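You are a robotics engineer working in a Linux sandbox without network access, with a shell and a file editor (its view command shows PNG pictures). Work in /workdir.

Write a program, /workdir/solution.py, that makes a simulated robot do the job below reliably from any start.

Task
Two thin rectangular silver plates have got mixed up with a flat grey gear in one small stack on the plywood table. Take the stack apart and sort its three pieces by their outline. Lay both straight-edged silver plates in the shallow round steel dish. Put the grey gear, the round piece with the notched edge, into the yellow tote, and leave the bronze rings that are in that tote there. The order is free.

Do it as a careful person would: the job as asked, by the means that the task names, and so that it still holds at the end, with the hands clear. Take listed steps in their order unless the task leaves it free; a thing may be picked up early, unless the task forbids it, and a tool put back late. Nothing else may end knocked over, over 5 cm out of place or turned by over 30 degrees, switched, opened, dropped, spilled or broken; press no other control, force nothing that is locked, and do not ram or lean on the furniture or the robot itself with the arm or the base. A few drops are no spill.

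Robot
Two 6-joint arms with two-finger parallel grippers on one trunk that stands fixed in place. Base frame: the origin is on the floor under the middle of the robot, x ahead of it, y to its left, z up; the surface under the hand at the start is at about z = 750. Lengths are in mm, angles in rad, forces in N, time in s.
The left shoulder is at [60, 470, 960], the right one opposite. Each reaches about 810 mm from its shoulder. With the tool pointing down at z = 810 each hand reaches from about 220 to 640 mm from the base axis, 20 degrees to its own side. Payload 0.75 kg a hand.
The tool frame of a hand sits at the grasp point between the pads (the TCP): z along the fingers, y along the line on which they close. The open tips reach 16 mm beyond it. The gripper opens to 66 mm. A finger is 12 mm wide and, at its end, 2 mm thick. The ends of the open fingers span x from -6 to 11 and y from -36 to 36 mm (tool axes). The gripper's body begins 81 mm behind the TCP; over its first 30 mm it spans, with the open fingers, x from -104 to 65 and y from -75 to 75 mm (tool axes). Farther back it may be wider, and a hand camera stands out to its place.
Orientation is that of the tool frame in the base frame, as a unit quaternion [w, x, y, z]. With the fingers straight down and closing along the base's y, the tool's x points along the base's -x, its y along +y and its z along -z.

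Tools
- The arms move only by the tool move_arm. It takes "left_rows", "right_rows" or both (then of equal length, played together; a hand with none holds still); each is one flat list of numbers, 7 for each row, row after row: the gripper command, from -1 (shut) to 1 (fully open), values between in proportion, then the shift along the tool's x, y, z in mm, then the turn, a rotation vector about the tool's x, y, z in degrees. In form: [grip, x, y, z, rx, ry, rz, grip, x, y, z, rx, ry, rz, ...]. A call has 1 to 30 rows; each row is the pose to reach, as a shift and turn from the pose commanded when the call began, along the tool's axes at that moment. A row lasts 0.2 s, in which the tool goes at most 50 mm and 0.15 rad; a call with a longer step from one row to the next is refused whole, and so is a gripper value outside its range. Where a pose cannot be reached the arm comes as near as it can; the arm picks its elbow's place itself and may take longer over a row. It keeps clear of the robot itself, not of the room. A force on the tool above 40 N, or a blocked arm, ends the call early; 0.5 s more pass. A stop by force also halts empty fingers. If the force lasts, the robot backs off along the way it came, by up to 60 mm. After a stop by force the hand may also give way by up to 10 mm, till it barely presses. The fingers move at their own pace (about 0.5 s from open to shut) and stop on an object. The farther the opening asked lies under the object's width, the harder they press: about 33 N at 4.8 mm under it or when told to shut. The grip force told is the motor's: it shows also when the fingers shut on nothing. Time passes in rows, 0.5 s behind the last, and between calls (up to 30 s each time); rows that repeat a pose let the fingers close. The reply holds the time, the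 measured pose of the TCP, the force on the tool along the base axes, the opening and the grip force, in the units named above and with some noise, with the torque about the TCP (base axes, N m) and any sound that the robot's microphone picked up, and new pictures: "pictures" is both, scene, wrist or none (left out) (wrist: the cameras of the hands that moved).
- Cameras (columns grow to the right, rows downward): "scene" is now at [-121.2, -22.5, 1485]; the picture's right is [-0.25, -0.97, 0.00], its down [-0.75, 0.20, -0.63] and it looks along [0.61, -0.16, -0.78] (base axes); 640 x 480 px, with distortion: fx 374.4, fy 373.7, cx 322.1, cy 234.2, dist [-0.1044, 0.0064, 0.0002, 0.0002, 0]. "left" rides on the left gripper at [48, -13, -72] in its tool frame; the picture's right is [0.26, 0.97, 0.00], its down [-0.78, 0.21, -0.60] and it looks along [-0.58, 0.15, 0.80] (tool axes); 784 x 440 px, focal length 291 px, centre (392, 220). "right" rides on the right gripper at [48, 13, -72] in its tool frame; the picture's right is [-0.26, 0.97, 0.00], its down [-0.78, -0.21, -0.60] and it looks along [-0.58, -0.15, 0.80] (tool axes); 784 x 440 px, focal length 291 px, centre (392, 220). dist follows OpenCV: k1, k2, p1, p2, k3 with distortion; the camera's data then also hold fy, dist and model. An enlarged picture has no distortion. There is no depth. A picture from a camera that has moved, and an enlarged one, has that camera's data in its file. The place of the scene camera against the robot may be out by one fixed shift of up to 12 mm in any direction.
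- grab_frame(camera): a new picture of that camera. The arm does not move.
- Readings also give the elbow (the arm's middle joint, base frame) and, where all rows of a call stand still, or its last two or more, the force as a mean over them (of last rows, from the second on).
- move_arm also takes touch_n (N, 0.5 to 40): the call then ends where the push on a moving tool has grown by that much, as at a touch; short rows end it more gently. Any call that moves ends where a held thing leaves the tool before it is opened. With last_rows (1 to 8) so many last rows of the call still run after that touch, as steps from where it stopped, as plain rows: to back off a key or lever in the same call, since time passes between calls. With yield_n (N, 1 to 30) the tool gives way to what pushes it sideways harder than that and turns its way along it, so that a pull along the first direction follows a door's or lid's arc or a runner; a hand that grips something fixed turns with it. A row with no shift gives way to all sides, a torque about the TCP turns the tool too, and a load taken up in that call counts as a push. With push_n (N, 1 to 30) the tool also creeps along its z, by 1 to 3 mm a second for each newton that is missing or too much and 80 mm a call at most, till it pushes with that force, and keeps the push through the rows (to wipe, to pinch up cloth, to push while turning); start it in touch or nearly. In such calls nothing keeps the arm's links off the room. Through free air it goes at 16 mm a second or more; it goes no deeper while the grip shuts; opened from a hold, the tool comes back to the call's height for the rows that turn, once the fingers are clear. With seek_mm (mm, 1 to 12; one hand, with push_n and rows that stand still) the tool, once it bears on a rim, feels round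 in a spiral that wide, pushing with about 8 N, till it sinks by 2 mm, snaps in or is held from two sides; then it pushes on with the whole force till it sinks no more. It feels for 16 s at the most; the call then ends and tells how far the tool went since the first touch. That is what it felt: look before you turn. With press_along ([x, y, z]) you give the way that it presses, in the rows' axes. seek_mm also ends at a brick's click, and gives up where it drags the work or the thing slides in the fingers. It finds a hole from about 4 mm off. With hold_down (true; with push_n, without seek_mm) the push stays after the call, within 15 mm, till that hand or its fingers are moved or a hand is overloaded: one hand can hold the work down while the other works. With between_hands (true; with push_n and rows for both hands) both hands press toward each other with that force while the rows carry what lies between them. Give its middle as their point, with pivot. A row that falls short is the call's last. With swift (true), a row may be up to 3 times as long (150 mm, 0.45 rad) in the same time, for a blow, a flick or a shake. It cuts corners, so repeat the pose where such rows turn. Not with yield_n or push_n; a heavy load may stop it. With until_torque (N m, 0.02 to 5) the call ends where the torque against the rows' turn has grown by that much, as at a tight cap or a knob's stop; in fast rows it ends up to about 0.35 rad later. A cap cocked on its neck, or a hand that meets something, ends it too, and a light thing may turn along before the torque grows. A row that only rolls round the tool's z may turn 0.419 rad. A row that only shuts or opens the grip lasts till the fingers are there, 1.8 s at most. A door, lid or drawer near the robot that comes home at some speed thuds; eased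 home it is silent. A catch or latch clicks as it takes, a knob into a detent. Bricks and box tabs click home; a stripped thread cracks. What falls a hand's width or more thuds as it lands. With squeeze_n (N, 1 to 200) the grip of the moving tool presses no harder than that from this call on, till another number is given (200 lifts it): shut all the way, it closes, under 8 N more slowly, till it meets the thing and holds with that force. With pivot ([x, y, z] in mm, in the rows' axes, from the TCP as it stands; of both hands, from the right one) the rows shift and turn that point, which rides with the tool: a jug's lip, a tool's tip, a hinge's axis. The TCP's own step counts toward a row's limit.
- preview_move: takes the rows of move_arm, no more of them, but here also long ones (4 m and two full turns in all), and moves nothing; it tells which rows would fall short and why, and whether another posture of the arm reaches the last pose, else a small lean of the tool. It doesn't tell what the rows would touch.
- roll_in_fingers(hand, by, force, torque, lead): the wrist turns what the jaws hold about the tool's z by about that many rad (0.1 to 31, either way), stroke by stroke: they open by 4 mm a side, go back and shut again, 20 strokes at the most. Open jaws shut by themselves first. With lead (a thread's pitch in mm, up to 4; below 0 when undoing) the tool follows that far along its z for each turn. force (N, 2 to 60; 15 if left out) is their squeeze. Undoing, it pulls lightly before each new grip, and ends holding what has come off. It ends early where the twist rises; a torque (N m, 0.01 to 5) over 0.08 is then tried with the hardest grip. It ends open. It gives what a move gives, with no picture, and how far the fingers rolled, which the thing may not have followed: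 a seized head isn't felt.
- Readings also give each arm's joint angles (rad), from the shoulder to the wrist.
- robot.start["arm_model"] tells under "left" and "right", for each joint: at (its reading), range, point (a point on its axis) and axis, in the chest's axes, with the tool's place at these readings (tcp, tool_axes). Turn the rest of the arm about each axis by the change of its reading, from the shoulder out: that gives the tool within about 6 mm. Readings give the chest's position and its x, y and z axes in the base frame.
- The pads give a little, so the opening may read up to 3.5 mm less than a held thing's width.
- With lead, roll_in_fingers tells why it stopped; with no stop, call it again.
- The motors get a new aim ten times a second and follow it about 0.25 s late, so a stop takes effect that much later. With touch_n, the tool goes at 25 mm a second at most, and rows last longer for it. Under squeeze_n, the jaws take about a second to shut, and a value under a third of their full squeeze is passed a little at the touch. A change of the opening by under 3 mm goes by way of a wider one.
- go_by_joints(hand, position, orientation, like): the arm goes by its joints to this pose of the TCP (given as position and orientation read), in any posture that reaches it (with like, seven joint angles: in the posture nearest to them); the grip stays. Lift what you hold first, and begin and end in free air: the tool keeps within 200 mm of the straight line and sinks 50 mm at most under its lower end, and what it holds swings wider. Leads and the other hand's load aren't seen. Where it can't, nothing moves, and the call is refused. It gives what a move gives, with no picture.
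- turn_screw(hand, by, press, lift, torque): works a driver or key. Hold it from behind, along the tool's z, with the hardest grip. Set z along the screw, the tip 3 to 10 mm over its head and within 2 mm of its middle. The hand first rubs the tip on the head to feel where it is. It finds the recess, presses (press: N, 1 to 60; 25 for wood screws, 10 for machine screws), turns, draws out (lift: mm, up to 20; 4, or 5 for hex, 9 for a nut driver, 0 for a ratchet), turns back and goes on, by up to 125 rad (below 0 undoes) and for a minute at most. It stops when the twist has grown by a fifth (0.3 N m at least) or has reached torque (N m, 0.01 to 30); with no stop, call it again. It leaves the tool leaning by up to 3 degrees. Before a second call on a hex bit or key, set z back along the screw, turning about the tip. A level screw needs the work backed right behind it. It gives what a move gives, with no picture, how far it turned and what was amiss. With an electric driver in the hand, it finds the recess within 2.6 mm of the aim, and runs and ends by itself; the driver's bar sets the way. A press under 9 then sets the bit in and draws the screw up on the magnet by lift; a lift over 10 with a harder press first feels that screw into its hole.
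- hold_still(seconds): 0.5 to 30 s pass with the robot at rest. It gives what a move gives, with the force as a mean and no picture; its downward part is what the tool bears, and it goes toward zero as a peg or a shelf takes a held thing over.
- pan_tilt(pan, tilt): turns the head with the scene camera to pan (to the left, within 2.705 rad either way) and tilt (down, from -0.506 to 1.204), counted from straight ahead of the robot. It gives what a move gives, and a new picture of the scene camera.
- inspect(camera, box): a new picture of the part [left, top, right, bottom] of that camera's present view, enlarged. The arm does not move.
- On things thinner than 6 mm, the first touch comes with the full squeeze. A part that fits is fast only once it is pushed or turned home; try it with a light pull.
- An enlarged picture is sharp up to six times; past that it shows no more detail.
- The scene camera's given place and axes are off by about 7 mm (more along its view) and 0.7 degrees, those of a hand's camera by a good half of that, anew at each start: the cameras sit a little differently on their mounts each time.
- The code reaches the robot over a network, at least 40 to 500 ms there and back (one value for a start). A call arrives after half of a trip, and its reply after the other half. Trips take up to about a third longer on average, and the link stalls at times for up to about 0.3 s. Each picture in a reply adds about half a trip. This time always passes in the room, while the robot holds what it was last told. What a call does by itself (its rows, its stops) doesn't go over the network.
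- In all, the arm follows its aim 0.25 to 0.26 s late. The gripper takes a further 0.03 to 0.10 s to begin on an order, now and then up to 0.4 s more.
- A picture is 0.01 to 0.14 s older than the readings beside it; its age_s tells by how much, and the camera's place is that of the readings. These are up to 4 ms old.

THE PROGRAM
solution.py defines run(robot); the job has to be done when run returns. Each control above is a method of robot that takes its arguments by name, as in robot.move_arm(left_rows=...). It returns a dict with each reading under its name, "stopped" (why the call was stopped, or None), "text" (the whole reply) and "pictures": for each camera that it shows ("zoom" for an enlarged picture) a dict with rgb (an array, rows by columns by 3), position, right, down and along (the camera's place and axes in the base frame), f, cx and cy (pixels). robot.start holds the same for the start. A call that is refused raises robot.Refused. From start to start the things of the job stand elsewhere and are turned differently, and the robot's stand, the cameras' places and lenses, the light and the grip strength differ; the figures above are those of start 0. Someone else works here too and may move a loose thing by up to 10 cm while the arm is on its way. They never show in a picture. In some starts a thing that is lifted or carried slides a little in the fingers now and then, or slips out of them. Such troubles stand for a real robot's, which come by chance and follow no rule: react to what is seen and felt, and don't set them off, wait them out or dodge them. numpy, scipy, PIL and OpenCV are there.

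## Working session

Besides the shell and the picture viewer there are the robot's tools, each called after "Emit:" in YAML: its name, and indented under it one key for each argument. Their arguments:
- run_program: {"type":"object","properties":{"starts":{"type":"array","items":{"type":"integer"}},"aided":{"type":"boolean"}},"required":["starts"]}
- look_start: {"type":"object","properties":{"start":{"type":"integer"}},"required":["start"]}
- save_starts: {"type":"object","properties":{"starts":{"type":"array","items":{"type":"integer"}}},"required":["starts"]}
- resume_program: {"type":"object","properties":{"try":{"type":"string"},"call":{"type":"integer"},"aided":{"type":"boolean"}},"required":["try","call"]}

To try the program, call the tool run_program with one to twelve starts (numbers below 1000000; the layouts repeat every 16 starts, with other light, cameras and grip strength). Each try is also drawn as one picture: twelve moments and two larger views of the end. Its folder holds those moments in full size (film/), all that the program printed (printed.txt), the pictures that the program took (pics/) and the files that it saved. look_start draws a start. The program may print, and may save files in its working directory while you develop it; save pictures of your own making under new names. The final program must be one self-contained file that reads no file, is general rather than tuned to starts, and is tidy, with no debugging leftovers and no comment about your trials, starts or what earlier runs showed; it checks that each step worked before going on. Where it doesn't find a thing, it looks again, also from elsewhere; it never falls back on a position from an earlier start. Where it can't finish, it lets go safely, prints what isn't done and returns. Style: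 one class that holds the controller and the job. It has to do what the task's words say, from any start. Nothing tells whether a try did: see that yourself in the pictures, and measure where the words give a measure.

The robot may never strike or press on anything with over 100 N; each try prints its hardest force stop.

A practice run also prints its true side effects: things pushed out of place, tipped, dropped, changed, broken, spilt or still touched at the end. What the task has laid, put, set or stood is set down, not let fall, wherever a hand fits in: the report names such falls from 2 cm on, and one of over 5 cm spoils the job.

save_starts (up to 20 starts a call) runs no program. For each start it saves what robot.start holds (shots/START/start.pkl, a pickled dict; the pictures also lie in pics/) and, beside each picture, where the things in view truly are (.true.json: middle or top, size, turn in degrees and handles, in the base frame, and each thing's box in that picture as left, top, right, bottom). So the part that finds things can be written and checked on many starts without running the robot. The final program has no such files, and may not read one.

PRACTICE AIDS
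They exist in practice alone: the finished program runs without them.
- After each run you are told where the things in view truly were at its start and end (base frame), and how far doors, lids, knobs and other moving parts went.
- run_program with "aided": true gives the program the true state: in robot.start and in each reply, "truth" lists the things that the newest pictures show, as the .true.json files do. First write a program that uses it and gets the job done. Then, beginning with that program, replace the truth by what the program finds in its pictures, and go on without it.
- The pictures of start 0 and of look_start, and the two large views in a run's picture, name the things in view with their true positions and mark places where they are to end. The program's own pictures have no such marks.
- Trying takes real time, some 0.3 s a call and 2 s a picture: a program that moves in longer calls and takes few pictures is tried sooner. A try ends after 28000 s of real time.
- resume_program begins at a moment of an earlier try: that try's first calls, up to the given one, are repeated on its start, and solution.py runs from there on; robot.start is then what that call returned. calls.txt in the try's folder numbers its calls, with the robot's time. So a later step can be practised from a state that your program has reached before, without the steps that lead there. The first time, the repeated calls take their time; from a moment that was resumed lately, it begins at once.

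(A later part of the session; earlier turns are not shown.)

```bash
cd /workdir && sed -n 1000,1472p solution.py
```

```text
            close = self.close_up("scene", middle, SPANS[container.kind] + 35)
            self.remember(sure(self.scene_pieces(close, middle, SPANS[container.kind])))
            self.remember(find_rings(close, container) if container.kind == "tote" else [])
            area &= np.min([outside(container, at_height(view, grid, z)) for z in (TABLE, container.top[2])], 0) > 6
        free = ndi.distance_transform_edt(area & bare) * 3 > 50
        self.bare_spots = grid[::3, ::3][free[::3, ::3]] - 8 * UP
        blobs, count = ndi.label(ndi.binary_opening(area & ~bare, iterations=2))
        for points in (grid[blobs == k + 1] for k in range(count)):
            middle = (points.min(0) + points.max(0)) / 2 + 6 * UP
            half = np.clip(apart(points, middle).max(), 25, 90)
            pieces = self.scene_pieces(self.close_up("scene", middle, half + 40), middle, half)
            self.remember(pieces)
            if not pieces and len(points) > 40:
                self.things.append(thing("other", np.r_[middle[:2], TABLE + SHAPES["other"][3]]))

    def displace(self, container, about, shift, swing):
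        for item in [*self.within(container), container]:
            item.top, item.yaw = about + shift + spin(swing) @ (item.top - about), item.yaw + swing

    def track(self, view, container, half):
        """Finds a container again in the hand camera's view; tells how far it was off, or None if it is not seen."""
        before = container.top
        if container.kind == "dish" or self.pose()[0][2] > container.top[2]:
            found = fit_container(view, container, half)
            if found is None:
                return None
            self.displace(container, before, (found.top - before) * [1, 1, 0], found.yaw - container.yaw)
        if container.kind == "tote":
            self.track_rings(view, container)
        return apart(container.top, before)

    def track_rings(self, view, tote):
        """Refines the tote's place and height by the rings in it, which show even where its walls are out of view."""
        rings, about = self.known("ring"), self.pose()[0]
        fit = fit_rings(view, tote, np.array([ring.top for ring in rings]), about) if len(rings) > 1 else None
        if fit:
            self.displace(tote, about, *fit)
        self.remember([new for new in find_rings(view, tote) if all(apart(new.top, old.top) > 27 for old in rings)])

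    def look_into(self, container):
        """Measures a container and what is in it with the hand camera; returns as track does."""
        view = self.picture(self.arm.name)
        if self.held:
            piece = self.load()
            view = hide(view, piece.top + (hull_of(piece) - piece.top) * 1.1)
        off = self.track(view, container, 130)
        if off is not None:
            middle = np.r_[container.top[:2], floor_of(container) + 8]
            self.remember(sure(find_pieces(view, [middle], SPANS[container.kind])))
        return off

    def lookouts(self, kinds):
        """Places at which to look for lost pieces, each with a turn and a pitch of the hand; the likeliest come first.

        Pitched looks show what lies under a rim.
        """
        falls, yaws = [self.fallen[kind] for kind in kinds if kind in self.fallen], (0.0, 1.4, -1.4)
        spots = falls + [item.top - self.origin for item in self.known("other")]
        likely = [(place, 0.0, 0.0) for place in spots]
        likely += [(place, yaw, -0.3) for place in spots for yaw in yaws
                   if any(-25 < outside(item, place + self.origin) < 40 for item in self.known(*HOLLOWS))]
        likely += [(item.top - self.origin, yaw, 0.0) for item in self.known(*HOLLOWS) for yaw in yaws]
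        likely += [(np.array([DECK_EDGE + 25, y, TABLE]), 0.0, 0.0) for y in range(-160, 161, 80)]
        grid = [(np.array([x, y, TABLE]), 0.0, 0.0) for x in (250, 360, 470, 580) for y in range(-300, 301, 120)]
        ranks = [weight * apart(falls or [self.head["eye"]], place).min() + 60 * (abs(yaw) + abs(pitch))
                 for group, weight in ((likely, 0.3), (grid, 1.0)) for place, yaw, pitch in group]
        return [(likely + grid)[k] for k in np.argsort(ranks)]

    def look_out(self, kinds, place, yaw, pitch):
        """Looks for pieces of these kinds round a place; returns the gear if it stands on its edge there."""
        self.take_up(min(self.arms, key=lambda arm: apart(place, arm.shoulder)))
        arm, middle = self.arm, np.r_[(place + self.origin)[:2], TABLE + 12]
        lean = leaning(arm, middle, min(lean_needed(arm, middle), 0.6))
        axes = lean @ spin(heading(arm, middle) + yaw) @ pitched(pitch)
        self.move(within_reach(arm, middle - 135 * axes[:, 2] + 25 * axes[:, 0], axes), axes)
        self.remember([piece for piece in sure(self.hand_pieces(middle, 85)) if piece.kind in kinds])
        if "gear" not in kinds or self.candidates():
            return None
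        gear = find_upright_gear(self.picture(arm.name), middle, 85)
        return gear if gear and all(outside(item, gear.top) > 0 for item in self.known(*HOLLOWS)) else None

    def search(self, kinds):
        """Looks over the table with the hand cameras till a piece of these kinds turns up."""
        for lookout in self.lookouts(kinds):
            gear = self.attempt(self.look_out, kinds, *lookout)
            if gear and self.attempt(self.topple, gear):
                self.attempt(self.look_out, kinds, gear.top - self.origin, 0.0, 0.0)
            if self.candidates() or not any(map(self.missing, kinds)):
                return

    def topple(self, gear):
        """Tips the upright gear onto a face with the shut fingertips, toward the freer side; tells whether it tried."""
        self.forget([item for item in self.known("other") if apart(item.top, gear.top) < 45])
        side, yaw, lean = combinations([-1, 1], np.arange(12) * np.pi / 6, np.radians([0, 10, 20, 30]))
        strokes = np.outer(side, 26 * spin(gear.yaw)[:, 1])
        tips = gear.top - 14 * UP - strokes
        axes = leaning(self.arm, tips, lean) @ turns(np.outer(yaw, UP)) @ DOWN
        fingers = tips[:, None] + gripper_points([0]) @ axes.transpose(0, 2, 1)
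        landing = (tips + 2.2 * strokes)[:, None] + body_points("gear")
        cost = (strain(self.arm, tips, axes) + (lean / 0.4) ** 2 + np.minimum(crowding(self.things, landing, 3), 9)
                + crowding(self.things, fingers, 3) + crowding(self.things, fingers + 1.6 * strokes[:, None], 3))
        k = cost.argmin()
        if cost[k] >= IMPOSSIBLE:
            return False
        self.aim_jaws(0)
        self.move(within_reach(self.arm, np.r_[tips[k, :2], HOVER], axes[k]), axes[k])
        for tip in (tips[k], tips[k] + 1.6 * strokes[k]):
            self.move(tip, axes[k], 4, learn=False)
        self.rise(HOVER)
        self.jaws(OPEN)
        return True

    # ---- picking

    def pose_cost(self, arm, piece, tips, axes):
        """The cost of hand poses at a piece: for strain, a poor view, an earlier failure and a change of plan."""
        eyes = tips + axes @ (arm.eye - 3 * TIP)
        cost = strain(arm, tips, axes) + screening(self.known(*HOLLOWS), eyes, piece.top) + mirroring(piece, eyes)
        for failure in self.failures_at(piece):
            cost += 8 * np.exp(-unlike(tips, axes, *failure) / 1.5)
        if arm is self.arm and not arm.parked:
            cost += np.minimum(unlike(tips, axes, *self.pose()), 2 if self.pose()[0][2] > HOVER - 15 else 6)
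        return cost

    def plan_grasp(self, arm, piece):
        """The best way for this arm to grip the piece, with an eye to reaching its container afterwards."""
        if piece.kind == "plate":
            yaws, backs, openings = [0, np.pi], [25, 12, 0], np.array([52, 45])
        else:
            yaws, backs, openings = np.arange(24) * np.pi / 12, [0], np.array([OPEN, 57, 52])
        yaw, back, size, pitch = combinations(yaws, backs, range(len(openings)), np.radians(np.arange(-30, 36, 5)))
        frames = axes_of(piece) @ turns(np.outer(yaw, UP))
        axes = frames @ pitched(pitch)
        depth = GRIP_DEPTHS[piece.kind] - 5 * np.abs(np.sin(pitch))
        tips = piece.top - back[:, None] * frames[..., 0] - depth[:, None] * frames[..., 2]
        fingers = np.array([gripper_points([opening, WIDTHS[piece.kind][1] - 2]) for opening in openings])
        points = tips[:, None] + fingers[size] @ axes.transpose(0, 2, 1)
        ground, lowest = self.ground(piece.top), hull_of(piece)[:, 2].min()
        ground = lowest if lowest < ground + 6 else ground
        short = np.maximum(ground - 1.5 - points[..., 2].min(1), 0) / piece.up[2]
        tips, points = tips + short[:, None] * piece.up, points + short[:, None, None] * piece.up
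        others = [item for item in self.things if item is not piece]
        beyond = np.maximum(lean_needed(arm, self.home(piece.kind).top) - back / HAND_LENGTH - pitch, 0)
        cost = (self.pose_cost(arm, piece, tips, axes) + crowding(others, points, 15) + (pitch / 0.26) ** 2
                + 0.1 * short ** 2 + np.minimum(beyond / 0.15, 5) ** 2 + 0.3 * (openings[0] - openings[size])
                + 0.1 * (backs[0] - back))
        k = cost.argmin()
        return SimpleNamespace(cost=cost[k], tip=tips[k], axes=axes[k], opening=openings[size[k]], pitch=pitch[k],
                               depth=depth[k] - short[k], room=clearance(self.known(*WALLS), points[k]))

    def plan_slide(self, piece):
        """The best way to set the shut fingertips well onto the piece and draw it away from what crowds it."""
        arm, others, ways = self.arm, [item for item in self.things if item is not piece], circle(24)
        gaps = [outside(item, piece.top + SLIDE * ways) - 20 * (item.kind in WALLS) for item in others]
        way, leans = ways[np.min(gaps, 0).argmax()], np.radians([0, 10, 20, 30])
        shift, yaw, lean, away = combinations([-4, 0, 4, 8, 14, 20], np.arange(12) * np.pi / 6, leans, leans)
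        tips = piece.top + np.outer(shift, way)
        axes = turns(np.outer(away, np.cross(UP, way))) @ leaning(arm, tips, lean) @ turns(np.outer(yaw, UP)) @ DOWN
        fingers = gripper_points([0])
        points = tips[:, None] + fingers @ axes.transpose(0, 2, 1)
        lift = (piece.top[2] - points[..., 2].min(1))[:, None] * UP
        tips, points = tips + lift, points + lift[:, None]
        brink = outside(piece, points[:, fingers[:, 2] == 0]).max(1)
        cost = (self.pose_cost(arm, piece, tips, axes) + strain(arm, tips + SLIDE * way, axes) / 2
                + crowding(others, points, 3) + 12 * np.exp(brink / 4) + (lean ** 2 + away ** 2) / 0.4 ** 2)
        k = cost.argmin()
        return SimpleNamespace(cost=cost[k], tip=tips[k], axes=axes[k], opening=0, way=way)

    def plan_pick(self, piece):
        """A grasp, or a slide for a piece on the table that lies too near a wall to be gripped and lifted."""
        grasp = self.plan_grasp(self.arm, piece)
        caught = any(under_rim(container, piece) for container in self.known(*HOLLOWS))
        if self.ground(piece.top) == TABLE and (caught or grasp.room < (6 if self.failures_at(piece) else 0)):
            return self.plan_slide(piece)
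        return grasp

    def best_arm(self, piece):
        """The arm that grips the piece most easily; having had to put such a piece back counts against it."""
        return min(self.arms, key=lambda arm: self.plan_grasp(arm, piece).cost + 5 * arm.put_back.count(piece.kind))

    def sight_piece(self, guess, first):
        """The uppermost piece at the guess, as the hand camera measures it; a first look also aligns the map.

        A partly hidden piece may have given the scene camera several overlapping guesses; the nearest one counts.
        """
        half = 45 if first else 20
        guesses = [other for other in self.known(guess.kind) if first and outside(guess, other.top) < 0] or [guess]

        def error(piece):
            places = [at_height(self.head, other.top, piece.top[2]) if first else other.top for other in guesses]
            return piece.top - min(places, key=lambda place: apart(place, piece.top))

        def is_neighbour(piece):
            nearer = min(apart(piece.top, other.top) for other in guesses) - 15
            return any(apart(piece.top, other.top) < nearer for other in self.known(piece.kind))

        pieces = [piece for piece in self.hand_pieces(guess.top, half, [guess]) if apart(error(piece), 0) < half + 10]
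        matches = [piece for piece in pieces if not is_neighbour(piece)]
        if not matches:
            raise RuntimeError(f"the {guess.kind} is not where it was")
        self.level(pieces)
        piece = min(matches, key=lambda piece: apart(error(piece), 0) + 30 * (piece.kind != guess.kind))
        self.forget(guesses)
        if first and piece.kind == guess.kind and apart(self.origin + error(piece), 0) < 45:
            self.shift_things(error(piece))
            self.arm.offset = self.origin
        elif piece.kind == guess.kind and apart(error(piece), 0) < 12:
            self.shift_things(error(piece) * [1, 1, 0])
        self.remember(pieces)
        for _ in pieces:
            above = [other for other in pieces if lies_on(other, piece) and margin(other) > min(margin(piece), 0)]
            piece = max(above, key=margin, default=piece)
        return piece

    def approach(self, piece):
        """Brings the fingers to just over the piece, measuring it anew on the way down.

        Returns the piece and the plan, which is a slide if its opening is nil, and a grasp otherwise.
        """
        self.take_up(self.best_arm(piece))
        plan, stage = self.plan_pick(piece), 0
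        for look in range(10):
            along = plan.axes[:, 2]
            standoff = ((HOVER - plan.tip[2]) / -along[2], 43, 20)[stage]
            self.aim_jaws(plan.opening if stage else OPEN)
            self.move(within_reach(self.arm, plan.tip - standoff * along, plan.axes), plan.axes, 8 if look else 30)
            if not self.arm.calibrated and stage == 0:
                self.calibrate()
            piece = self.sight_piece(piece, look == 0)
            if stage == 0:
                self.track_neighbours(piece)
            plan = self.plan_pick(piece) if plan.opening or look == 0 else self.plan_slide(piece)
            if plan.cost >= IMPOSSIBLE:
                raise RuntimeError(f"the fingers have no room at the {piece.kind}")
            tip, axes = self.pose()
            aside = np.linalg.norm(np.cross(tip - plan.tip, plan.axes[:, 2]))
            askew = np.linalg.norm(turn_of(axes.T @ plan.axes))
            if aside < 2 + 0.25 * standoff and askew < 0.2:
                stage += 1
            elif aside < 20 and askew < 0.35 and stage == 2:
                stage = 1
            else:
                stage = 0
                self.rise(HOVER - 5)
            if stage >= (3 if plan.opening else 1):
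                return piece, plan
        raise RuntimeError(f"the hand does not settle over the {piece.kind}")

    def track_neighbours(self, piece):
        near = [container for container in self.known(*HOLLOWS) if outside(container, piece.top) < 70]
        view = self.picture(self.arm.name) if near else None
        self.forget([piece])
        for container in near:
            self.track(view, container, 40)
        self.remember([piece])

    def slide_clear(self, piece, slide):
        """Draws a piece along under the shut fingertips."""
        self.aim_jaws(0)
        for standoff in (60, 4):
            self.move(slide.tip - standoff * slide.axes[:, 2], slide.axes, 6, learn=False)
        if not self.feel_down(slide.tip[2] - 10) or self.pose()[0][2] > slide.tip[2] + 8:
            raise RuntimeError(f"the fingertips did not come to rest on the {piece.kind}")
        self.move(self.pose()[0] + SLIDE * slide.way - 9 * UP, slide.axes, 4, learn=False)

    def pick(self, piece):
        """Grips the piece, or makes room for gripping it next time."""
        piece, plan = self.approach(piece)
        if plan.opening:
            self.grip(piece, plan)
        else:
            self.slide_clear(piece, plan)

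    def grip(self, piece, grasp):
        """Lowers the open fingers round the piece, shuts them and checks that they hold it."""
        self.move(grasp.tip, grasp.axes, 5, learn=False)
        short = self.pose()[0][2] - grasp.tip[2]
        if short > max(grasp.depth - 2, 5.2):
            raise RuntimeError(f"a finger came down on something at the {piece.kind}")
        if short > 2:
            position, axes = self.arm.command
            self.send([(position + UP * (short - 1.5), axes)] * 2)
        self.jaws(0, 6)
        low, high = WIDTHS[piece.kind]
        if not low < self.opening() < high:
            self.jaws(grasp.opening)
            raise RuntimeError(f"the fingers did not close on the {piece.kind}")
        tip, axes = self.pose()
        self.held = SimpleNamespace(kind=piece.kind, pitch=grasp.pitch, offset=(piece.top - tip) @ axes * [1, 0, 1])
        self.forget([piece])
        self.failures = [failure for failure in self.failures if apart(failure[0] + self.origin, piece.top) > 45]
        place = piece.top - self.home(piece.kind).top
        self.laid[piece.kind] = [other for other in self.laid[piece.kind] if apart(other.top, place) > 12]

    # ---- placing

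    def measure_load(self):
        """Measures how the piece sits in the fingers."""
        guess = self.load()
        view = self.close_up(self.arm.name, guess.top, 55)
        fit = fit_plate(view, guess, 4) if guess.kind == "plate" else fit_gear(view, guess)
        tip, axes = self.pose()
        if fit and fit.score > 0.35:
            offset, normal = (fit.top - tip) @ axes, fit.up @ axes
            if abs(offset[1]) < 3 and abs(normal[1]) < 0.2:
                self.held.offset, self.held.pitch = offset, np.arctan2(-normal[0], -normal[2])

    def plan_placing(self, container):
        """The best pose at which the held piece touches down in the container, or on the table if that is None."""
        arm, held, now = self.arm, self.held, self.load()
        height, body = SHAPES[held.kind][3], body_points(held.kind)
        if container:
            spots = level_grid([*container.top[:2], floor_of(container)], 78, 3).reshape(-1, 3)
            spots = spots[outside(container, spots) < (-28 if container.kind == "tote" else -44)]
            mates = [item for item in self.within(container) if item.kind == "plate"]
            first_yaw = mates[0].yaw if mates else container.yaw if container.kind == "tote" else now.yaw
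        else:
            spots, first_yaw = self.bare_spots + self.origin, 0.0
        index, yaw = combinations(np.arange(len(spots)), first_yaw + np.arange(24) * np.pi / 12)
        tops, frames = spots[index] + UP * height, turns(np.outer(yaw, UP))
        near = [item for item in self.things if outside(item, spots).min() < 150]
        cost = crowding(near, tops[:, None] + body @ frames.transpose(0, 2, 1), 10)
        change = apart(tops, now.top) / 20 + 4 * np.abs(wrap(yaw - now.yaw))
        cost += np.minimum(change, 2 + change / 10)
        if not container:
            cost += np.abs(np.max([apart(tops, other.shoulder) for other in self.arms], 0) - 560) / 10
        elif held.kind == "plate" and not mates:
            cost += 0.5 * np.maximum(22 - np.abs(np.sum((tops - container.top) * frames[..., 1], -1)), 0)
        promise = cost + (lean_needed(arm, tops) / 0.25) ** 2 + (wrap(yaw - heading(arm, tops)) / 1.6) ** 2
        best, lean, share = combinations(np.argsort(promise)[:500], np.radians([0, 6, 12, 18, 24, 30]), [1, 0.5, 0])
        axes = leaning(arm, tops[best], lean) @ frames[best] @ pitched(held.pitch * share)
        tips = tops[best] - axes @ held.offset
        load = tips[:, None] + (held.offset + body @ pitched(held.pitch)) @ axes.transpose(0, 2, 1)
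        fingers = tips[:, None] + gripper_points([self.opening() + 5]) @ axes.transpose(0, 2, 1)
        lift = (spots[0, 2] - np.minimum(load[..., 2].min(1), fingers[..., 2].min(1)))[:, None] * UP
        cost = (cost[best] + strain(arm, tips + lift, axes) + crowding(near, fingers + lift[:, None], 3)
                + (lift[:, 2] / 6) ** 2 + (lean / 0.3) ** 2 + 0.5 * (1 - share))
        k = cost.argmin()
        return SimpleNamespace(cost=cost[k], tip=tips[k] + lift[k], axes=axes[k], floor=spots[0, 2],
                               room=clearance(near, np.vstack([load[k], fingers[k]]) + lift[k]))

    def carry_to(self, plan, back=0.0):
        """Carries the piece to over a planned pose, or to so far short of it, just above what stands in the way.

        It goes slowly, because the hand runs on for a moment after a slip and could shove a container with the piece.
        """
        tip, axes = self.pose()
        goal = plan.tip + back * unit(plan.axes[:, 0] * [1, 1, 0])
        path = np.linspace(tip, goal, 20)
        ridge = max([TABLE + 25] + [item.top[2] for item in self.things
                                    if item.kind != "deck" and outside(item, path).min() < 75])
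        hang = max(plan.tip[2] - plan.floor, tip[2] - hull_of(self.load())[:, 2].min())
        z = ridge + hang + 16 + 0.5 * back
        self.rise(z, 6)
        self.move(within_reach(self.arm, np.r_[goal[:2], z], plan.axes), plan.axes, 10)

    def reach_container(self, container):
        """Brings the piece over its place in the container; returns the plan for it, or None if there is none."""
        unseen = 0
        for _ in range(7):
            plan = self.plan_placing(container)
            if plan.cost >= IMPOSSIBLE or unseen > 2:
                break
            self.carry_to(plan, 50.0 * unseen)
            self.measure_load()
            off = self.look_into(container)
            unseen = unseen + 1 if off is None else 0
            plan = self.plan_placing(container)
            tip, axes = self.pose()
            if not unseen and apart(tip, plan.tip) < 8 and np.linalg.norm(turn_of(axes.T @ plan.axes)) < 0.15:
                return plan
        return None

    def set_down(self, plan):
        for height in (3,) if plan.room > 1 else (9, 3):
            self.move(plan.tip + UP * height, plan.axes, 5, learn=False)
            if self.pose()[0][2] > plan.tip[2] + height + 2:
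                break
        if not self.feel_down(plan.tip[2] - 15):
            raise RuntimeError(f"nothing bears the {self.held.kind}")
        piece, self.held = self.load(), None
        self.jaws(self.opening() + 8)
        tip, axes = self.pose()
        self.move(tip - 12 * axes[:, 2], axes, 4, learn=False)
        self.rise(HOVER + 10)
        self.jaws(OPEN)
        return piece

    def put_on_table(self):
        """Sets the held piece down on a bare spot where either hand can take it again."""
        plan = self.plan_placing(None)
        self.carry_to(plan)
        self.set_down(plan)

    def deliver(self):
        container = self.home(self.held.kind)
        self.rise(self.pose()[0][2] + 30, 5)
        self.measure_load()
        plan = self.reach_container(container)
        if plan is None:
            print(f"The {container.kind} is out of sight or reach; the {self.held.kind} is put back to be taken anew.")
            self.arm.put_back.append(self.held.kind)
            return self.put_on_table()
        self.move(plan.tip + 22 * UP, plan.axes, 6)
        off = self.look_into(container)
        plan = self.plan_placing(container)
        if off is None or off > 25 or plan.cost >= IMPOSSIBLE:
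            raise RuntimeError(f"the {container.kind} is not where it was")
        piece = self.set_down(plan)
        shown = any(fit.kind == piece.kind and apart(fit.top, piece.top) < 20
                    for fit in self.hand_pieces(piece.top, 20, [thing(piece.kind, piece.top, piece.yaw)]))
        self.laid[piece.kind].append(thing(piece.kind, piece.top - container.top, score=float(shown)))

    # ---- the job

    def next_piece(self):
        """A piece that fell into its container, else the stray one that lies most freely; None if there is none."""
        self.survey()
        lost = [kind for kind in COUNTS if self.missing(kind)]
        if lost and not self.candidates():
            self.search(lost)
        return max(self.candidates(), default=None, key=lambda piece: (
            holds(self.home(piece.kind), piece), margin(piece) - 0.1 * len(self.failures_at(piece))))

    def sort_one(self):
        """Takes one piece a step nearer to its place; tells whether there was any to take."""
        if not self.held:
            piece = self.next_piece()
            if piece is None:
                return False
            if holds(self.home(piece.kind), piece):
                print(f"The {piece.kind} fell into the {HOMES[piece.kind]}; it is taken up to be laid down properly.")
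            place = piece.top - self.origin
            try:
                self.pick(piece)
            finally:
                if not self.held:
                    tip, axes = self.pose()
                    self.failures.append((place, tip - self.origin, axes))
        if self.held:
            self.deliver()
        return True

    def let_go(self):
        """Sets down what is still held and takes the hand away; tells whether that worked."""
        if self.held:
            self.put_on_table()
        self.park()
        return True

    def attempt(self, step, *arguments):
        """Runs a step and returns its result, or None if it ran into trouble."""
        try:
            return step(*arguments)
        except (RuntimeError, ValueError, self.robot.Refused) as trouble:
            print(f"Trying again: {trouble}")
            return None

    def sort(self):
        for _ in range(ROUNDS):
            if self.attempt(self.sort_one) is False:
                break
        clear = any(self.attempt(self.let_go) for _ in range(TRIES))
        undone = [] if clear else ["the hand is not clear"]
        for kind in COUNTS:
            count = max(self.missing(kind), sum(piece.kind == kind for piece in self.strays()))
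            if count:
                undone.append(f"{count} {kind} not seen laid in the {HOMES[kind]}")
        print("Not done: " + "; ".join(undone) if undone else "Done: all three pieces are sorted.")


def run(robot):
    Sorter(robot).sort()
```

```bash
cd /workdir && ls runs/077_start282/pics | grep png | tr '\n' ' ' ; echo; cat runs/076_start276/printed.txt; grep -n -i "stop\|force" runs/076_start276/calls.txt | cut -c1-260 | head; wc -l runs/076_start276/calls.txt; head -5 runs/076_start276/calls.txt | cut -c1-200
```

```text
000_left.png 000_right.png 000_scene.png 006_scene.png 007_zoom.png 008_zoom.png 009_zoom.png 010_zoom.png 011_zoom.png 014_zoom.png 015_zoom.png 016_left.png 018_zoom.png 021_zoom.png 026_zoom.png 030_zoom.png 031_left.png 033_left.png 043_zoom.png 046_scene.png 047_zoom.png 048_zoom.png 049_zoom.png 050_zoom.png 051_zoom.png 054_zoom.png 055_zoom.png 056_right.png 058_zoom.png 061_zoom.png 066_zoom.png 071_zoom.png 072_right.png 075_right.png 086_zoom.png 088_scene.png 089_zoom.png 090_zoom.png 091_zoom.png 092_zoom.png 093_zoom.png 096_zoom.png 097_left.png 099_zoom.png 101_zoom.png 107_zoom.png 116_scene.png 117_zoom.png 118_zoom.png 119_zoom.png 120_zoom.png 122_zoom.png 123_left.png 126_zoom.png 128_zoom.png 134_zoom.png 137_zoom.png 138_left.png 140_left.png 148_zoom.png 151_scene.png 152_zoom.png 153_zoom.png 154_zoom.png 155_zoom.png 
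Trying again: stopped in row 1 (left hand): the force on the tool passed its limit at 40 N (the readings are from after the stop); the commanded pose is now the measured one
Done: all three pieces are sorted.
113 runs/076_start276/calls.txt
1 1.1 s go_by_joints
2 4.7 s move_arm
3 6.0 s go_by_joints
4 10.6 s move_arm
5 12.2 s pan_tilt
```

Emit:
run_program:
  starts: [292,293,294,295,296,297,298,299,300,301,302,303]

```text
start 292: the program ran to its end; ended at 172 s after 108 calls; force stops 0; side effects: none; picture: runs/078_start292/film.png
truly, at the start (base frame, mm): lot plate middle [290.0, 50.0, 769.0], turned 0.0 degrees; steel parts dish middle [382.0, 265.0, 771.0], turned -169.0 degrees; spur gear middle [290.0, 50.0, 761.0], turned 0.0 degrees; odd parts tote middle [370.0, -117.0, 775.0], turned -163.0 degrees; lot plate middle [290.0, 50.0, 752.0], turned 0.0 degrees; bronze bush middle [320.0, -75.0, 760.0], turned -176.0 degrees; bronze bush middle [380.0, -53.0, 760.0], turned -143.0 degrees; bronze bush middle [336.0, -127.0, 760.0], turned -168.0 degrees; bronze bush middle [403.0, -107.0, 760.0], turned 175.0 degrees; bronze bush middle [357.0, -178.0, 760.0], turned -178.0 degrees; bronze bush middle [416.0, -162.0, 760.0], turned -139.0 degrees; coil bobbin middle [550.0, 280.0, 768.0], turned 0.0 degrees
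truly, at the end (base frame, mm): lot plate middle [376.0, 245.0, 766.0], turned -15.0 degrees; steel parts dish middle [382.0, 265.0, 771.0], turned -168.0 degrees; spur gear middle [365.0, -93.0, 760.0], turned 30.0 degrees; odd parts tote middle [370.0, -117.0, 775.0], turned -163.0 degrees; lot plate middle [390.0, 287.0, 766.0], turned -17.0 degrees; bronze bush middle [357.0, -178.0, 760.0], turned -178.0 degrees; bronze bush middle [336.0, -127.0, 760.0], turned -168.0 degrees; bronze bush middle [416.0, -162.0, 760.0], turned -139.0 degrees; coil bobbin middle [550.0, 280.0, 768.0], turned 0.0 degrees
Done: all three pieces are sorted.

start 293: the program ran to its end; ended at 177 s after 107 calls; force stops 0; side effects: none; picture: runs/078_start293/film.png
truly, at the start (base frame, mm): lot plate middle [290.0, 50.0, 769.0], turned 0.0 degrees; steel parts dish middle [460.0, 137.0, 771.0], turned -105.0 degrees; spur gear middle [290.0, 50.0, 761.0], turned 0.0 degrees; odd parts tote middle [566.0, -89.0, 775.0], turned -54.0 degrees; lot plate middle [290.0, 50.0, 752.0], turned 0.0 degrees; bronze bush middle [502.0, -100.0, 760.0], turned -34.0 degrees; bronze bush middle [545.0, -61.0, 760.0], turned -77.0 degrees; bronze bush middle [542.0, -150.0, 760.0], turned -67.0 degrees; bronze bush middle [587.0, -118.0, 760.0], turned -60.0 degrees; bronze bush middle [594.0, -31.0, 760.0], turned -30.0 degrees; bronze bush middle [628.0, -81.0, 760.0], turned -69.0 degrees
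truly, at the end (base frame, mm): lot plate middle [453.0, 114.0, 766.0], turned -13.0 degrees; steel parts dish middle [460.0, 137.0, 771.0], turned -105.0 degrees; spur gear middle [543.0, -105.0, 760.0], turned 41.0 degrees; odd parts tote middle [566.0, -89.0, 775.0], turned -54.0 degrees; lot plate middle [465.0, 158.0, 766.0], turned -17.0 degrees; coil bobbin middle [550.0, 280.0, 768.0], turned 0.0 degrees
Done: all three pieces are sorted.

start 294: the program ran to its end; ended at 184 s after 111 calls; force stops 0; side effects: none; picture: runs/078_start294/film.png
truly, at the start (base frame, mm): lot plate middle [340.0, -50.0, 769.0], turned 0.0 degrees; steel parts dish middle [440.0, 95.0, 771.0], turned 123.0 degrees; spur gear middle [340.0, -50.0, 761.0], turned 0.0 degrees; odd parts tote middle [442.0, -244.0, 775.0], turned -163.0 degrees; lot plate middle [340.0, -50.0, 752.0], turned 0.0 degrees; bronze bush middle [453.0, -180.0, 760.0], turned -143.0 degrees; coil bobbin middle [600.0, 180.0, 768.0], turned 0.0 degrees; bronze bush middle [392.0, -202.0, 760.0], turned -176.0 degrees; bronze bush middle [408.0, -254.0, 760.0], turned -169.0 degrees; bronze bush middle [429.0, -305.0, 760.0], turned -178.0 degrees; bronze bush middle [475.0, -234.0, 760.0], turned 174.0 degrees; bronze bush middle [488.0, -290.0, 760.0], turned -139.0 degrees
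truly, at the end (base frame, mm): lot plate middle [438.0, 67.0, 766.0], turned -11.0 degrees; steel parts dish middle [440.0, 95.0, 771.0], turned 123.0 degrees; spur gear middle [451.0, -267.0, 760.0], turned 16.0 degrees; odd parts tote middle [442.0, -244.0, 775.0], turned -163.0 degrees; lot plate middle [449.0, 109.0, 766.0], turned -20.0 degrees; bronze bush middle [429.0, -305.0, 760.0], turned -178.0 degrees; bronze bush middle [408.0, -254.0, 760.0], turned -169.0 degrees; bronze bush middle [392.0, -202.0, 760.0], turned -176.0 degrees; bronze bush middle [488.0, -290.0, 760.0], turned -139.0 degrees; bronze bush middle [475.0, -234.0, 760.0], turned 174.0 degrees; bronze bush middle [453.0, -180.0, 760.0], turned -143.0 degrees
Done: all three pieces are sorted.

start 295: the program ran to its end; ended at 230 s after 130 calls; force stops 0; side effects: none; picture: runs/078_start295/film.png
truly, at the start (base frame, mm): lot plate middle [290.0, -50.0, 769.0], turned 0.0 degrees; steel parts dish middle [347.0, 113.0, 771.0], turned -150.0 degrees; spur gear middle [290.0, -50.0, 761.0], turned 0.0 degrees; odd parts tote middle [570.0, -205.0, 775.0], turned -29.0 degrees; lot plate middle [290.0, -50.0, 752.0], turned 0.0 degrees; coil bobbin middle [550.0, 180.0, 768.0], turned 0.0 degrees; bronze bush middle [517.0, -242.0, 760.0], turned -9.0 degrees; bronze bush middle [540.0, -188.0, 760.0], turned -52.0 degrees; bronze bush middle [571.0, -140.0, 760.0], turned -5.0 degrees; bronze bush middle [574.0, -270.0, 760.0], turned -42.0 degrees; bronze bush middle [601.0, -222.0, 760.0], turned -34.0 degrees
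truly, at the end (base frame, mm): lot plate middle [340.0, 94.0, 766.0], turned -15.0 degrees; steel parts dish middle [347.0, 113.0, 771.0], turned -150.0 degrees; spur gear middle [559.0, -227.0, 760.0], turned -29.0 degrees; odd parts tote middle [570.0, -205.0, 775.0], turned -29.0 degrees; lot plate middle [357.0, 139.0, 766.0], turned 161.0 degrees; bronze bush middle [517.0, -242.0, 760.0], turned -9.0 degrees
Trying again: the plate is not where it was
Done: all three pieces are sorted.

start 296: the program ran to its end; ended at 176 s after 108 calls; force stops 0; side effects: none; picture: runs/078_start296/film.png
truly, at the start (base frame, mm): lot plate middle [290.0, 50.0, 769.0], turned 0.0 degrees; steel parts dish middle [415.0, 164.0, 771.0], turned 85.0 degrees; spur gear middle [290.0, 50.0, 761.0], turned 0.0 degrees; odd parts tote middle [565.0, -97.0, 775.0], turned -46.0 degrees; lot plate middle [290.0, 50.0, 752.0], turned 0.0 degrees; bronze bush middle [503.0, -116.0, 760.0], turned -26.0 degrees; bronze bush middle [541.0, -72.0, 760.0], turned -69.0 degrees; bronze bush middle [549.0, -160.0, 760.0], turned -60.0 degrees; coil bobbin middle [550.0, 280.0, 768.0], turned 0.0 degrees; bronze bush middle [589.0, -123.0, 760.0], turned -52.0 degrees; bronze bush middle [585.0, -35.0, 760.0], turned -23.0 degrees; bronze bush middle [626.0, -81.0, 760.0], turned -61.0 degrees
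truly, at the end (base frame, mm): lot plate middle [408.0, 136.0, 766.0], turned -12.0 degrees; steel parts dish middle [415.0, 164.0, 771.0], turned 86.0 degrees; spur gear middle [546.0, -113.0, 760.0], turned 41.0 degrees; odd parts tote middle [564.0, -96.0, 775.0], turned -47.0 degrees; lot plate middle [418.0, 181.0, 766.0], turned -14.0 degrees; coil bobbin middle [550.0, 280.0, 768.0], turned 0.0 degrees
Done: all three pieces are sorted.

start 297: the program ran to its end; ended at 228 s after 113 calls; force stops 0; side effects: none; picture: runs/078_start297/film.png
truly, at the start (base frame, mm): lot plate middle [290.0, 100.0, 769.0], turned 0.0 degrees; steel parts dish middle [574.0, 156.0, 771.0], turned -133.0 degrees; spur gear middle [290.0, 100.0, 761.0], turned 0.0 degrees; odd parts tote middle [446.0, -87.0, 775.0], turned 78.0 degrees; lot plate middle [290.0, 100.0, 752.0], turned 0.0 degrees; bronze bush middle [384.0, -105.0, 760.0], turned 102.0 degrees; bronze bush middle [399.0, -46.0, 760.0], turned 63.0 degrees; bronze bush middle [439.0, -121.0, 760.0], turned 55.0 degrees; bronze bush middle [454.0, -52.0, 760.0], turned 72.0 degrees; bronze bush middle [507.0, -64.0, 760.0], turned 65.0 degrees; bronze bush middle [497.0, -128.0, 760.0], turned 98.0 degrees; coil bobbin middle [550.0, 330.0, 768.0], turned 0.0 degrees
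truly, at the end (base frame, mm): lot plate middle [581.0, 180.0, 766.0], turned -13.0 degrees; steel parts dish middle [574.0, 156.0, 771.0], turned -133.0 degrees; spur gear middle [421.0, -81.0, 760.0], turned 165.0 degrees; odd parts tote middle [446.0, -86.0, 775.0], turned 78.0 degrees; lot plate middle [570.0, 134.0, 766.0], turned -14.0 degrees; coil bobbin middle [550.0, 330.0, 768.0], turned 0.0 degrees
Done: all three pieces are sorted.

start 298: the program ran to its end; ended at 348 s after 204 calls; force stops 1, the hardest at 40 N; side effects: none; picture: runs/078_start298/film.png
truly, at the start (base frame, mm): lot plate middle [340.0, -50.0, 769.0], turned 0.0 degrees; steel parts dish middle [351.0, 86.0, 771.0], turned 163.0 degrees; spur gear middle [340.0, -50.0, 761.0], turned 0.0 degrees; odd parts tote middle [482.0, -248.0, 775.0], turned -124.0 degrees; lot plate middle [340.0, -50.0, 752.0], turned 0.0 degrees; bronze bush middle [417.0, -247.0, 760.0], turned -137.0 degrees; bronze bush middle [462.0, -277.0, 760.0], turned -129.0 degrees; bronze bush middle [450.0, -192.0, 760.0], turned -104.0 degrees; bronze bush middle [501.0, -219.0, 760.0], turned -147.0 degrees; bronze bush middle [511.0, -304.0, 760.0], turned -139.0 degrees; bronze bush middle [547.0, -254.0, 760.0], turned -100.0 degrees; coil bobbin middle [600.0, 180.0, 768.0], turned 0.0 degrees
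truly, at the end (base frame, mm): lot plate middle [369.0, 71.0, 766.0], turned 50.0 degrees; steel parts dish middle [351.0, 86.0, 771.0], turned 163.0 degrees; spur gear middle [505.0, -259.0, 760.0], turned 38.0 degrees; odd parts tote middle [482.0, -248.0, 775.0], turned -124.0 degrees; lot plate middle [337.0, 105.0, 766.0], turned 49.0 degrees; bronze bush middle [417.0, -247.0, 760.0], turned -137.0 degrees; bronze bush middle [462.0, -277.0, 760.0], turned -129.0 degrees; bronze bush middle [511.0, -304.0, 760.0], turned -139.0 degrees; bronze bush middle [450.0, -192.0, 760.0], turned -104.0 degrees; bronze bush middle [501.0, -219.0, 760.0], turned -147.0 degrees
Trying again: the gear slipped out of the fingers
Trying again: stopped in row 1 (right hand): the force on the tool passed its limit at 40 N (the readings are from after the stop); the commanded pose is now the measured one
Trying again: the plate slipped out of the fingers
Done: all three pieces are sorted.

start 299: the program ran to its end; ended at 218 s after 128 calls; force stops 0; side effects: none; picture: runs/078_start299/film.png
truly, at the start (base frame, mm): lot plate middle [290.0, 0.0, 769.0], turned 0.0 degrees; steel parts dish middle [393.0, 171.0, 771.0], turned 58.0 degrees; spur gear middle [290.0, 0.0, 761.0], turned 0.0 degrees; odd parts tote middle [402.0, -192.0, 775.0], turned 98.0 degrees; lot plate middle [290.0, 0.0, 752.0], turned 0.0 degrees; bronze bush middle [398.0, -157.0, 760.0], turned 92.0 degrees; bronze bush middle [344.0, -169.0, 760.0], turned 83.0 degrees; bronze bush middle [407.0, -226.0, 760.0], turned 75.0 degrees; bronze bush middle [452.0, -150.0, 760.0], turned 84.0 degrees; bronze bush middle [349.0, -230.0, 760.0], turned 121.0 degrees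; bronze bush middle [463.0, -213.0, 760.0], turned 118.0 degrees; coil bobbin middle [550.0, 230.0, 768.0], turned 0.0 degrees
truly, at the end (base frame, mm): lot plate middle [385.0, 143.0, 766.0], turned -25.0 degrees; steel parts dish middle [393.0, 171.0, 771.0], turned 58.0 degrees; spur gear middle [428.0, -187.0, 760.0], turned 85.0 degrees; odd parts tote middle [400.0, -192.0, 775.0], turned 97.0 degrees; lot plate middle [403.0, 189.0, 766.0], turned -27.0 degrees; bronze bush middle [348.0, -230.0, 760.0], turned 121.0 degrees; bronze bush middle [405.0, -226.0, 760.0], turned 75.0 degrees; bronze bush middle [343.0, -169.0, 760.0], turned 82.0 degrees; bronze bush middle [462.0, -213.0, 760.0], turned 117.0 degrees; bronze bush middle [397.0, -157.0, 760.0], turned 92.0 degrees; bronze bush middle [451.0, -150.0, 760.0], turned 84.0 degrees
Trying again: the plate slipped out of the fingers
Done: all three pieces are sorted.

start 300: the program ran to its end; ended at 190 s after 106 calls; force stops 0; side effects: none; picture: runs/078_start300/film.png
truly, at the start (base frame, mm): lot plate middle [340.0, 50.0, 769.0], turned 0.0 degrees; steel parts dish middle [516.0, 142.0, 771.0], turned 82.0 degrees; spur gear middle [340.0, 50.0, 761.0], turned 0.0 degrees; odd parts tote middle [452.0, -123.0, 775.0], turned -17.0 degrees; lot plate middle [340.0, 50.0, 752.0], turned 0.0 degrees; coil bobbin middle [600.0, 280.0, 768.0], turned 0.0 degrees; bronze bush middle [407.0, -170.0, 760.0], turned 3.0 degrees; bronze bush middle [419.0, -113.0, 760.0], turned -40.0 degrees; bronze bush middle [439.0, -59.0, 760.0], turned 7.0 degrees; bronze bush middle [470.0, -186.0, 760.0], turned -30.0 degrees; bronze bush middle [486.0, -133.0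, 760.0], turned -23.0 degrees; bronze bush middle [497.0, -79.0, 760.0], turned -32.0 degrees
truly, at the end (base frame, mm): lot plate middle [509.0, 162.0, 766.0], turned 14.0 degrees; steel parts dish middle [516.0, 142.0, 771.0], turned 82.0 degrees; spur gear middle [465.0, -100.0, 760.0], turned -2.0 degrees; odd parts tote middle [452.0, -126.0, 775.0], turned -17.0 degrees; lot plate middle [523.0, 120.0, 766.0], turned 15.0 degrees; bronze bush middle [407.0, -173.0, 760.0], turned 3.0 degrees; bronze bush middle [470.0, -188.0, 760.0], turned -30.0 degrees
Done: all three pieces are sorted.

start 301: the program ran to its end; ended at 250 s after 119 calls; force stops 0; side effects: none; picture: runs/078_start301/film.png
truly, at the start (base frame, mm): lot plate middle [290.0, -50.0, 769.0], turned 0.0 degrees; steel parts dish middle [371.0, 108.0, 771.0], turned 90.0 degrees; spur gear middle [290.0, -50.0, 761.0], turned 0.0 degrees; odd parts tote middle [519.0, -139.0, 775.0], turned 110.0 degrees; lot plate middle [290.0, -50.0, 752.0], turned 0.0 degrees; coil bobbin middle [550.0, 180.0, 768.0], turned 0.0 degrees; bronze bush middle [457.0, -129.0, 760.0], turned 95.0 degrees; bronze bush middle [476.0, -187.0, 760.0], turned 134.0 degrees; bronze bush middle [507.0, -106.0, 760.0], turned 104.0 degrees; bronze bush middle [531.0, -172.0, 760.0], turned 87.0 degrees; bronze bush middle [559.0, -87.0, 760.0], turned 97.0 degrees; bronze bush middle [584.0, -147.0, 760.0], turned 130.0 degrees
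truly, at the end (base frame, mm): lot plate middle [365.0, 77.0, 766.0], turned -9.0 degrees; steel parts dish middle [371.0, 108.0, 771.0], turned 90.0 degrees; spur gear middle [499.0, -142.0, 760.0], turned 42.0 degrees; odd parts tote middle [519.0, -138.0, 775.0], turned 110.0 degrees; lot plate middle [377.0, 127.0, 766.0], turned -13.0 degrees; bronze bush middle [476.0, -187.0, 760.0], turned 133.0 degrees
Trying again: the plate is not where it was
Done: all three pieces are sorted.

start 302: the program ran to its end; ended at 211 s after 106 calls; force stops 0; side effects: none; picture: runs/078_start302/film.png
truly, at the start (base frame, mm): lot plate middle [290.0, 0.0, 769.0], turned 0.0 degrees; steel parts dish middle [357.0, 205.0, 771.0], turned -4.0 degrees; spur gear middle [290.0, 0.0, 761.0], turned 0.0 degrees; odd parts tote middle [453.0, -145.0, 775.0], turned -110.0 degrees; lot plate middle [290.0, 0.0, 752.0], turned 0.0 degrees; bronze bush middle [389.0, -159.0, 760.0], turned -123.0 degrees; bronze bush middle [441.0, -178.0, 760.0], turned -116.0 degrees; bronze bush middle [409.0, -98.0, 760.0], turned -90.0 degrees; bronze bush middle [465.0, -112.0, 760.0], turned -133.0 degrees; bronze bush middle [494.0, -193.0, 760.0], turned -125.0 degrees; bronze bush middle [517.0, -136.0, 760.0], turned -87.0 degrees; coil bobbin middle [550.0, 230.0, 768.0], turned 0.0 degrees
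truly, at the end (base frame, mm): lot plate middle [340.0, 178.0, 766.0], turned -29.0 degrees; steel parts dish middle [357.0, 205.0, 771.0], turned -4.0 degrees; spur gear middle [476.0, -153.0, 760.0], turned 65.0 degrees; odd parts tote middle [453.0, -145.0, 775.0], turned -110.0 degrees; lot plate middle [373.0, 216.0, 766.0], turned -34.0 degrees; bronze bush middle [389.0, -159.0, 760.0], turned -123.0 degrees; bronze bush middle [441.0, -178.0, 760.0], turned -116.0 degrees
Done: all three pieces are sorted.

start 303: the program ran to its end; ended at 244 s after 132 calls; force stops 0; side effects: none; picture: runs/078_start303/film.png
truly, at the start (base frame, mm): lot plate middle [340.0, 50.0, 769.0], turned 0.0 degrees; steel parts dish middle [474.0, 257.0, 771.0], turned -78.0 degrees; spur gear middle [340.0, 50.0, 761.0], turned 0.0 degrees; odd parts tote middle [589.0, -147.0, 775.0], turned -84.0 degrees; lot plate middle [340.0, 50.0, 752.0], turned 0.0 degrees; bronze bush middle [528.0, -124.0, 760.0], turned -64.0 degrees; bronze bush middle [538.0, -187.0, 760.0], turned -98.0 degrees; coil bobbin middle [600.0, 280.0, 768.0], turned 0.0 degrees; bronze bush middle [586.0, -112.0, 760.0], turned -107.0 degrees; bronze bush middle [592.0, -182.0, 760.0], turned -90.0 degrees; bronze bush middle [643.0, -111.0, 760.0], turned -61.0 degrees; bronze bush middle [647.0, -172.0, 760.0], turned -99.0 degrees
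truly, at the end (base frame, mm): lot plate middle [470.0, 231.0, 766.0], turned -13.0 degrees; steel parts dish middle [474.0, 257.0, 771.0], turned -78.0 degrees; spur gear middle [564.0, -150.0, 760.0], turned 28.0 degrees; odd parts tote middle [590.0, -149.0, 775.0], turned -84.0 degrees; lot plate middle [480.0, 275.0, 766.0], turned -14.0 degrees
Trying again: the plate slipped out of the fingers
Done: all three pieces are sorted.
```

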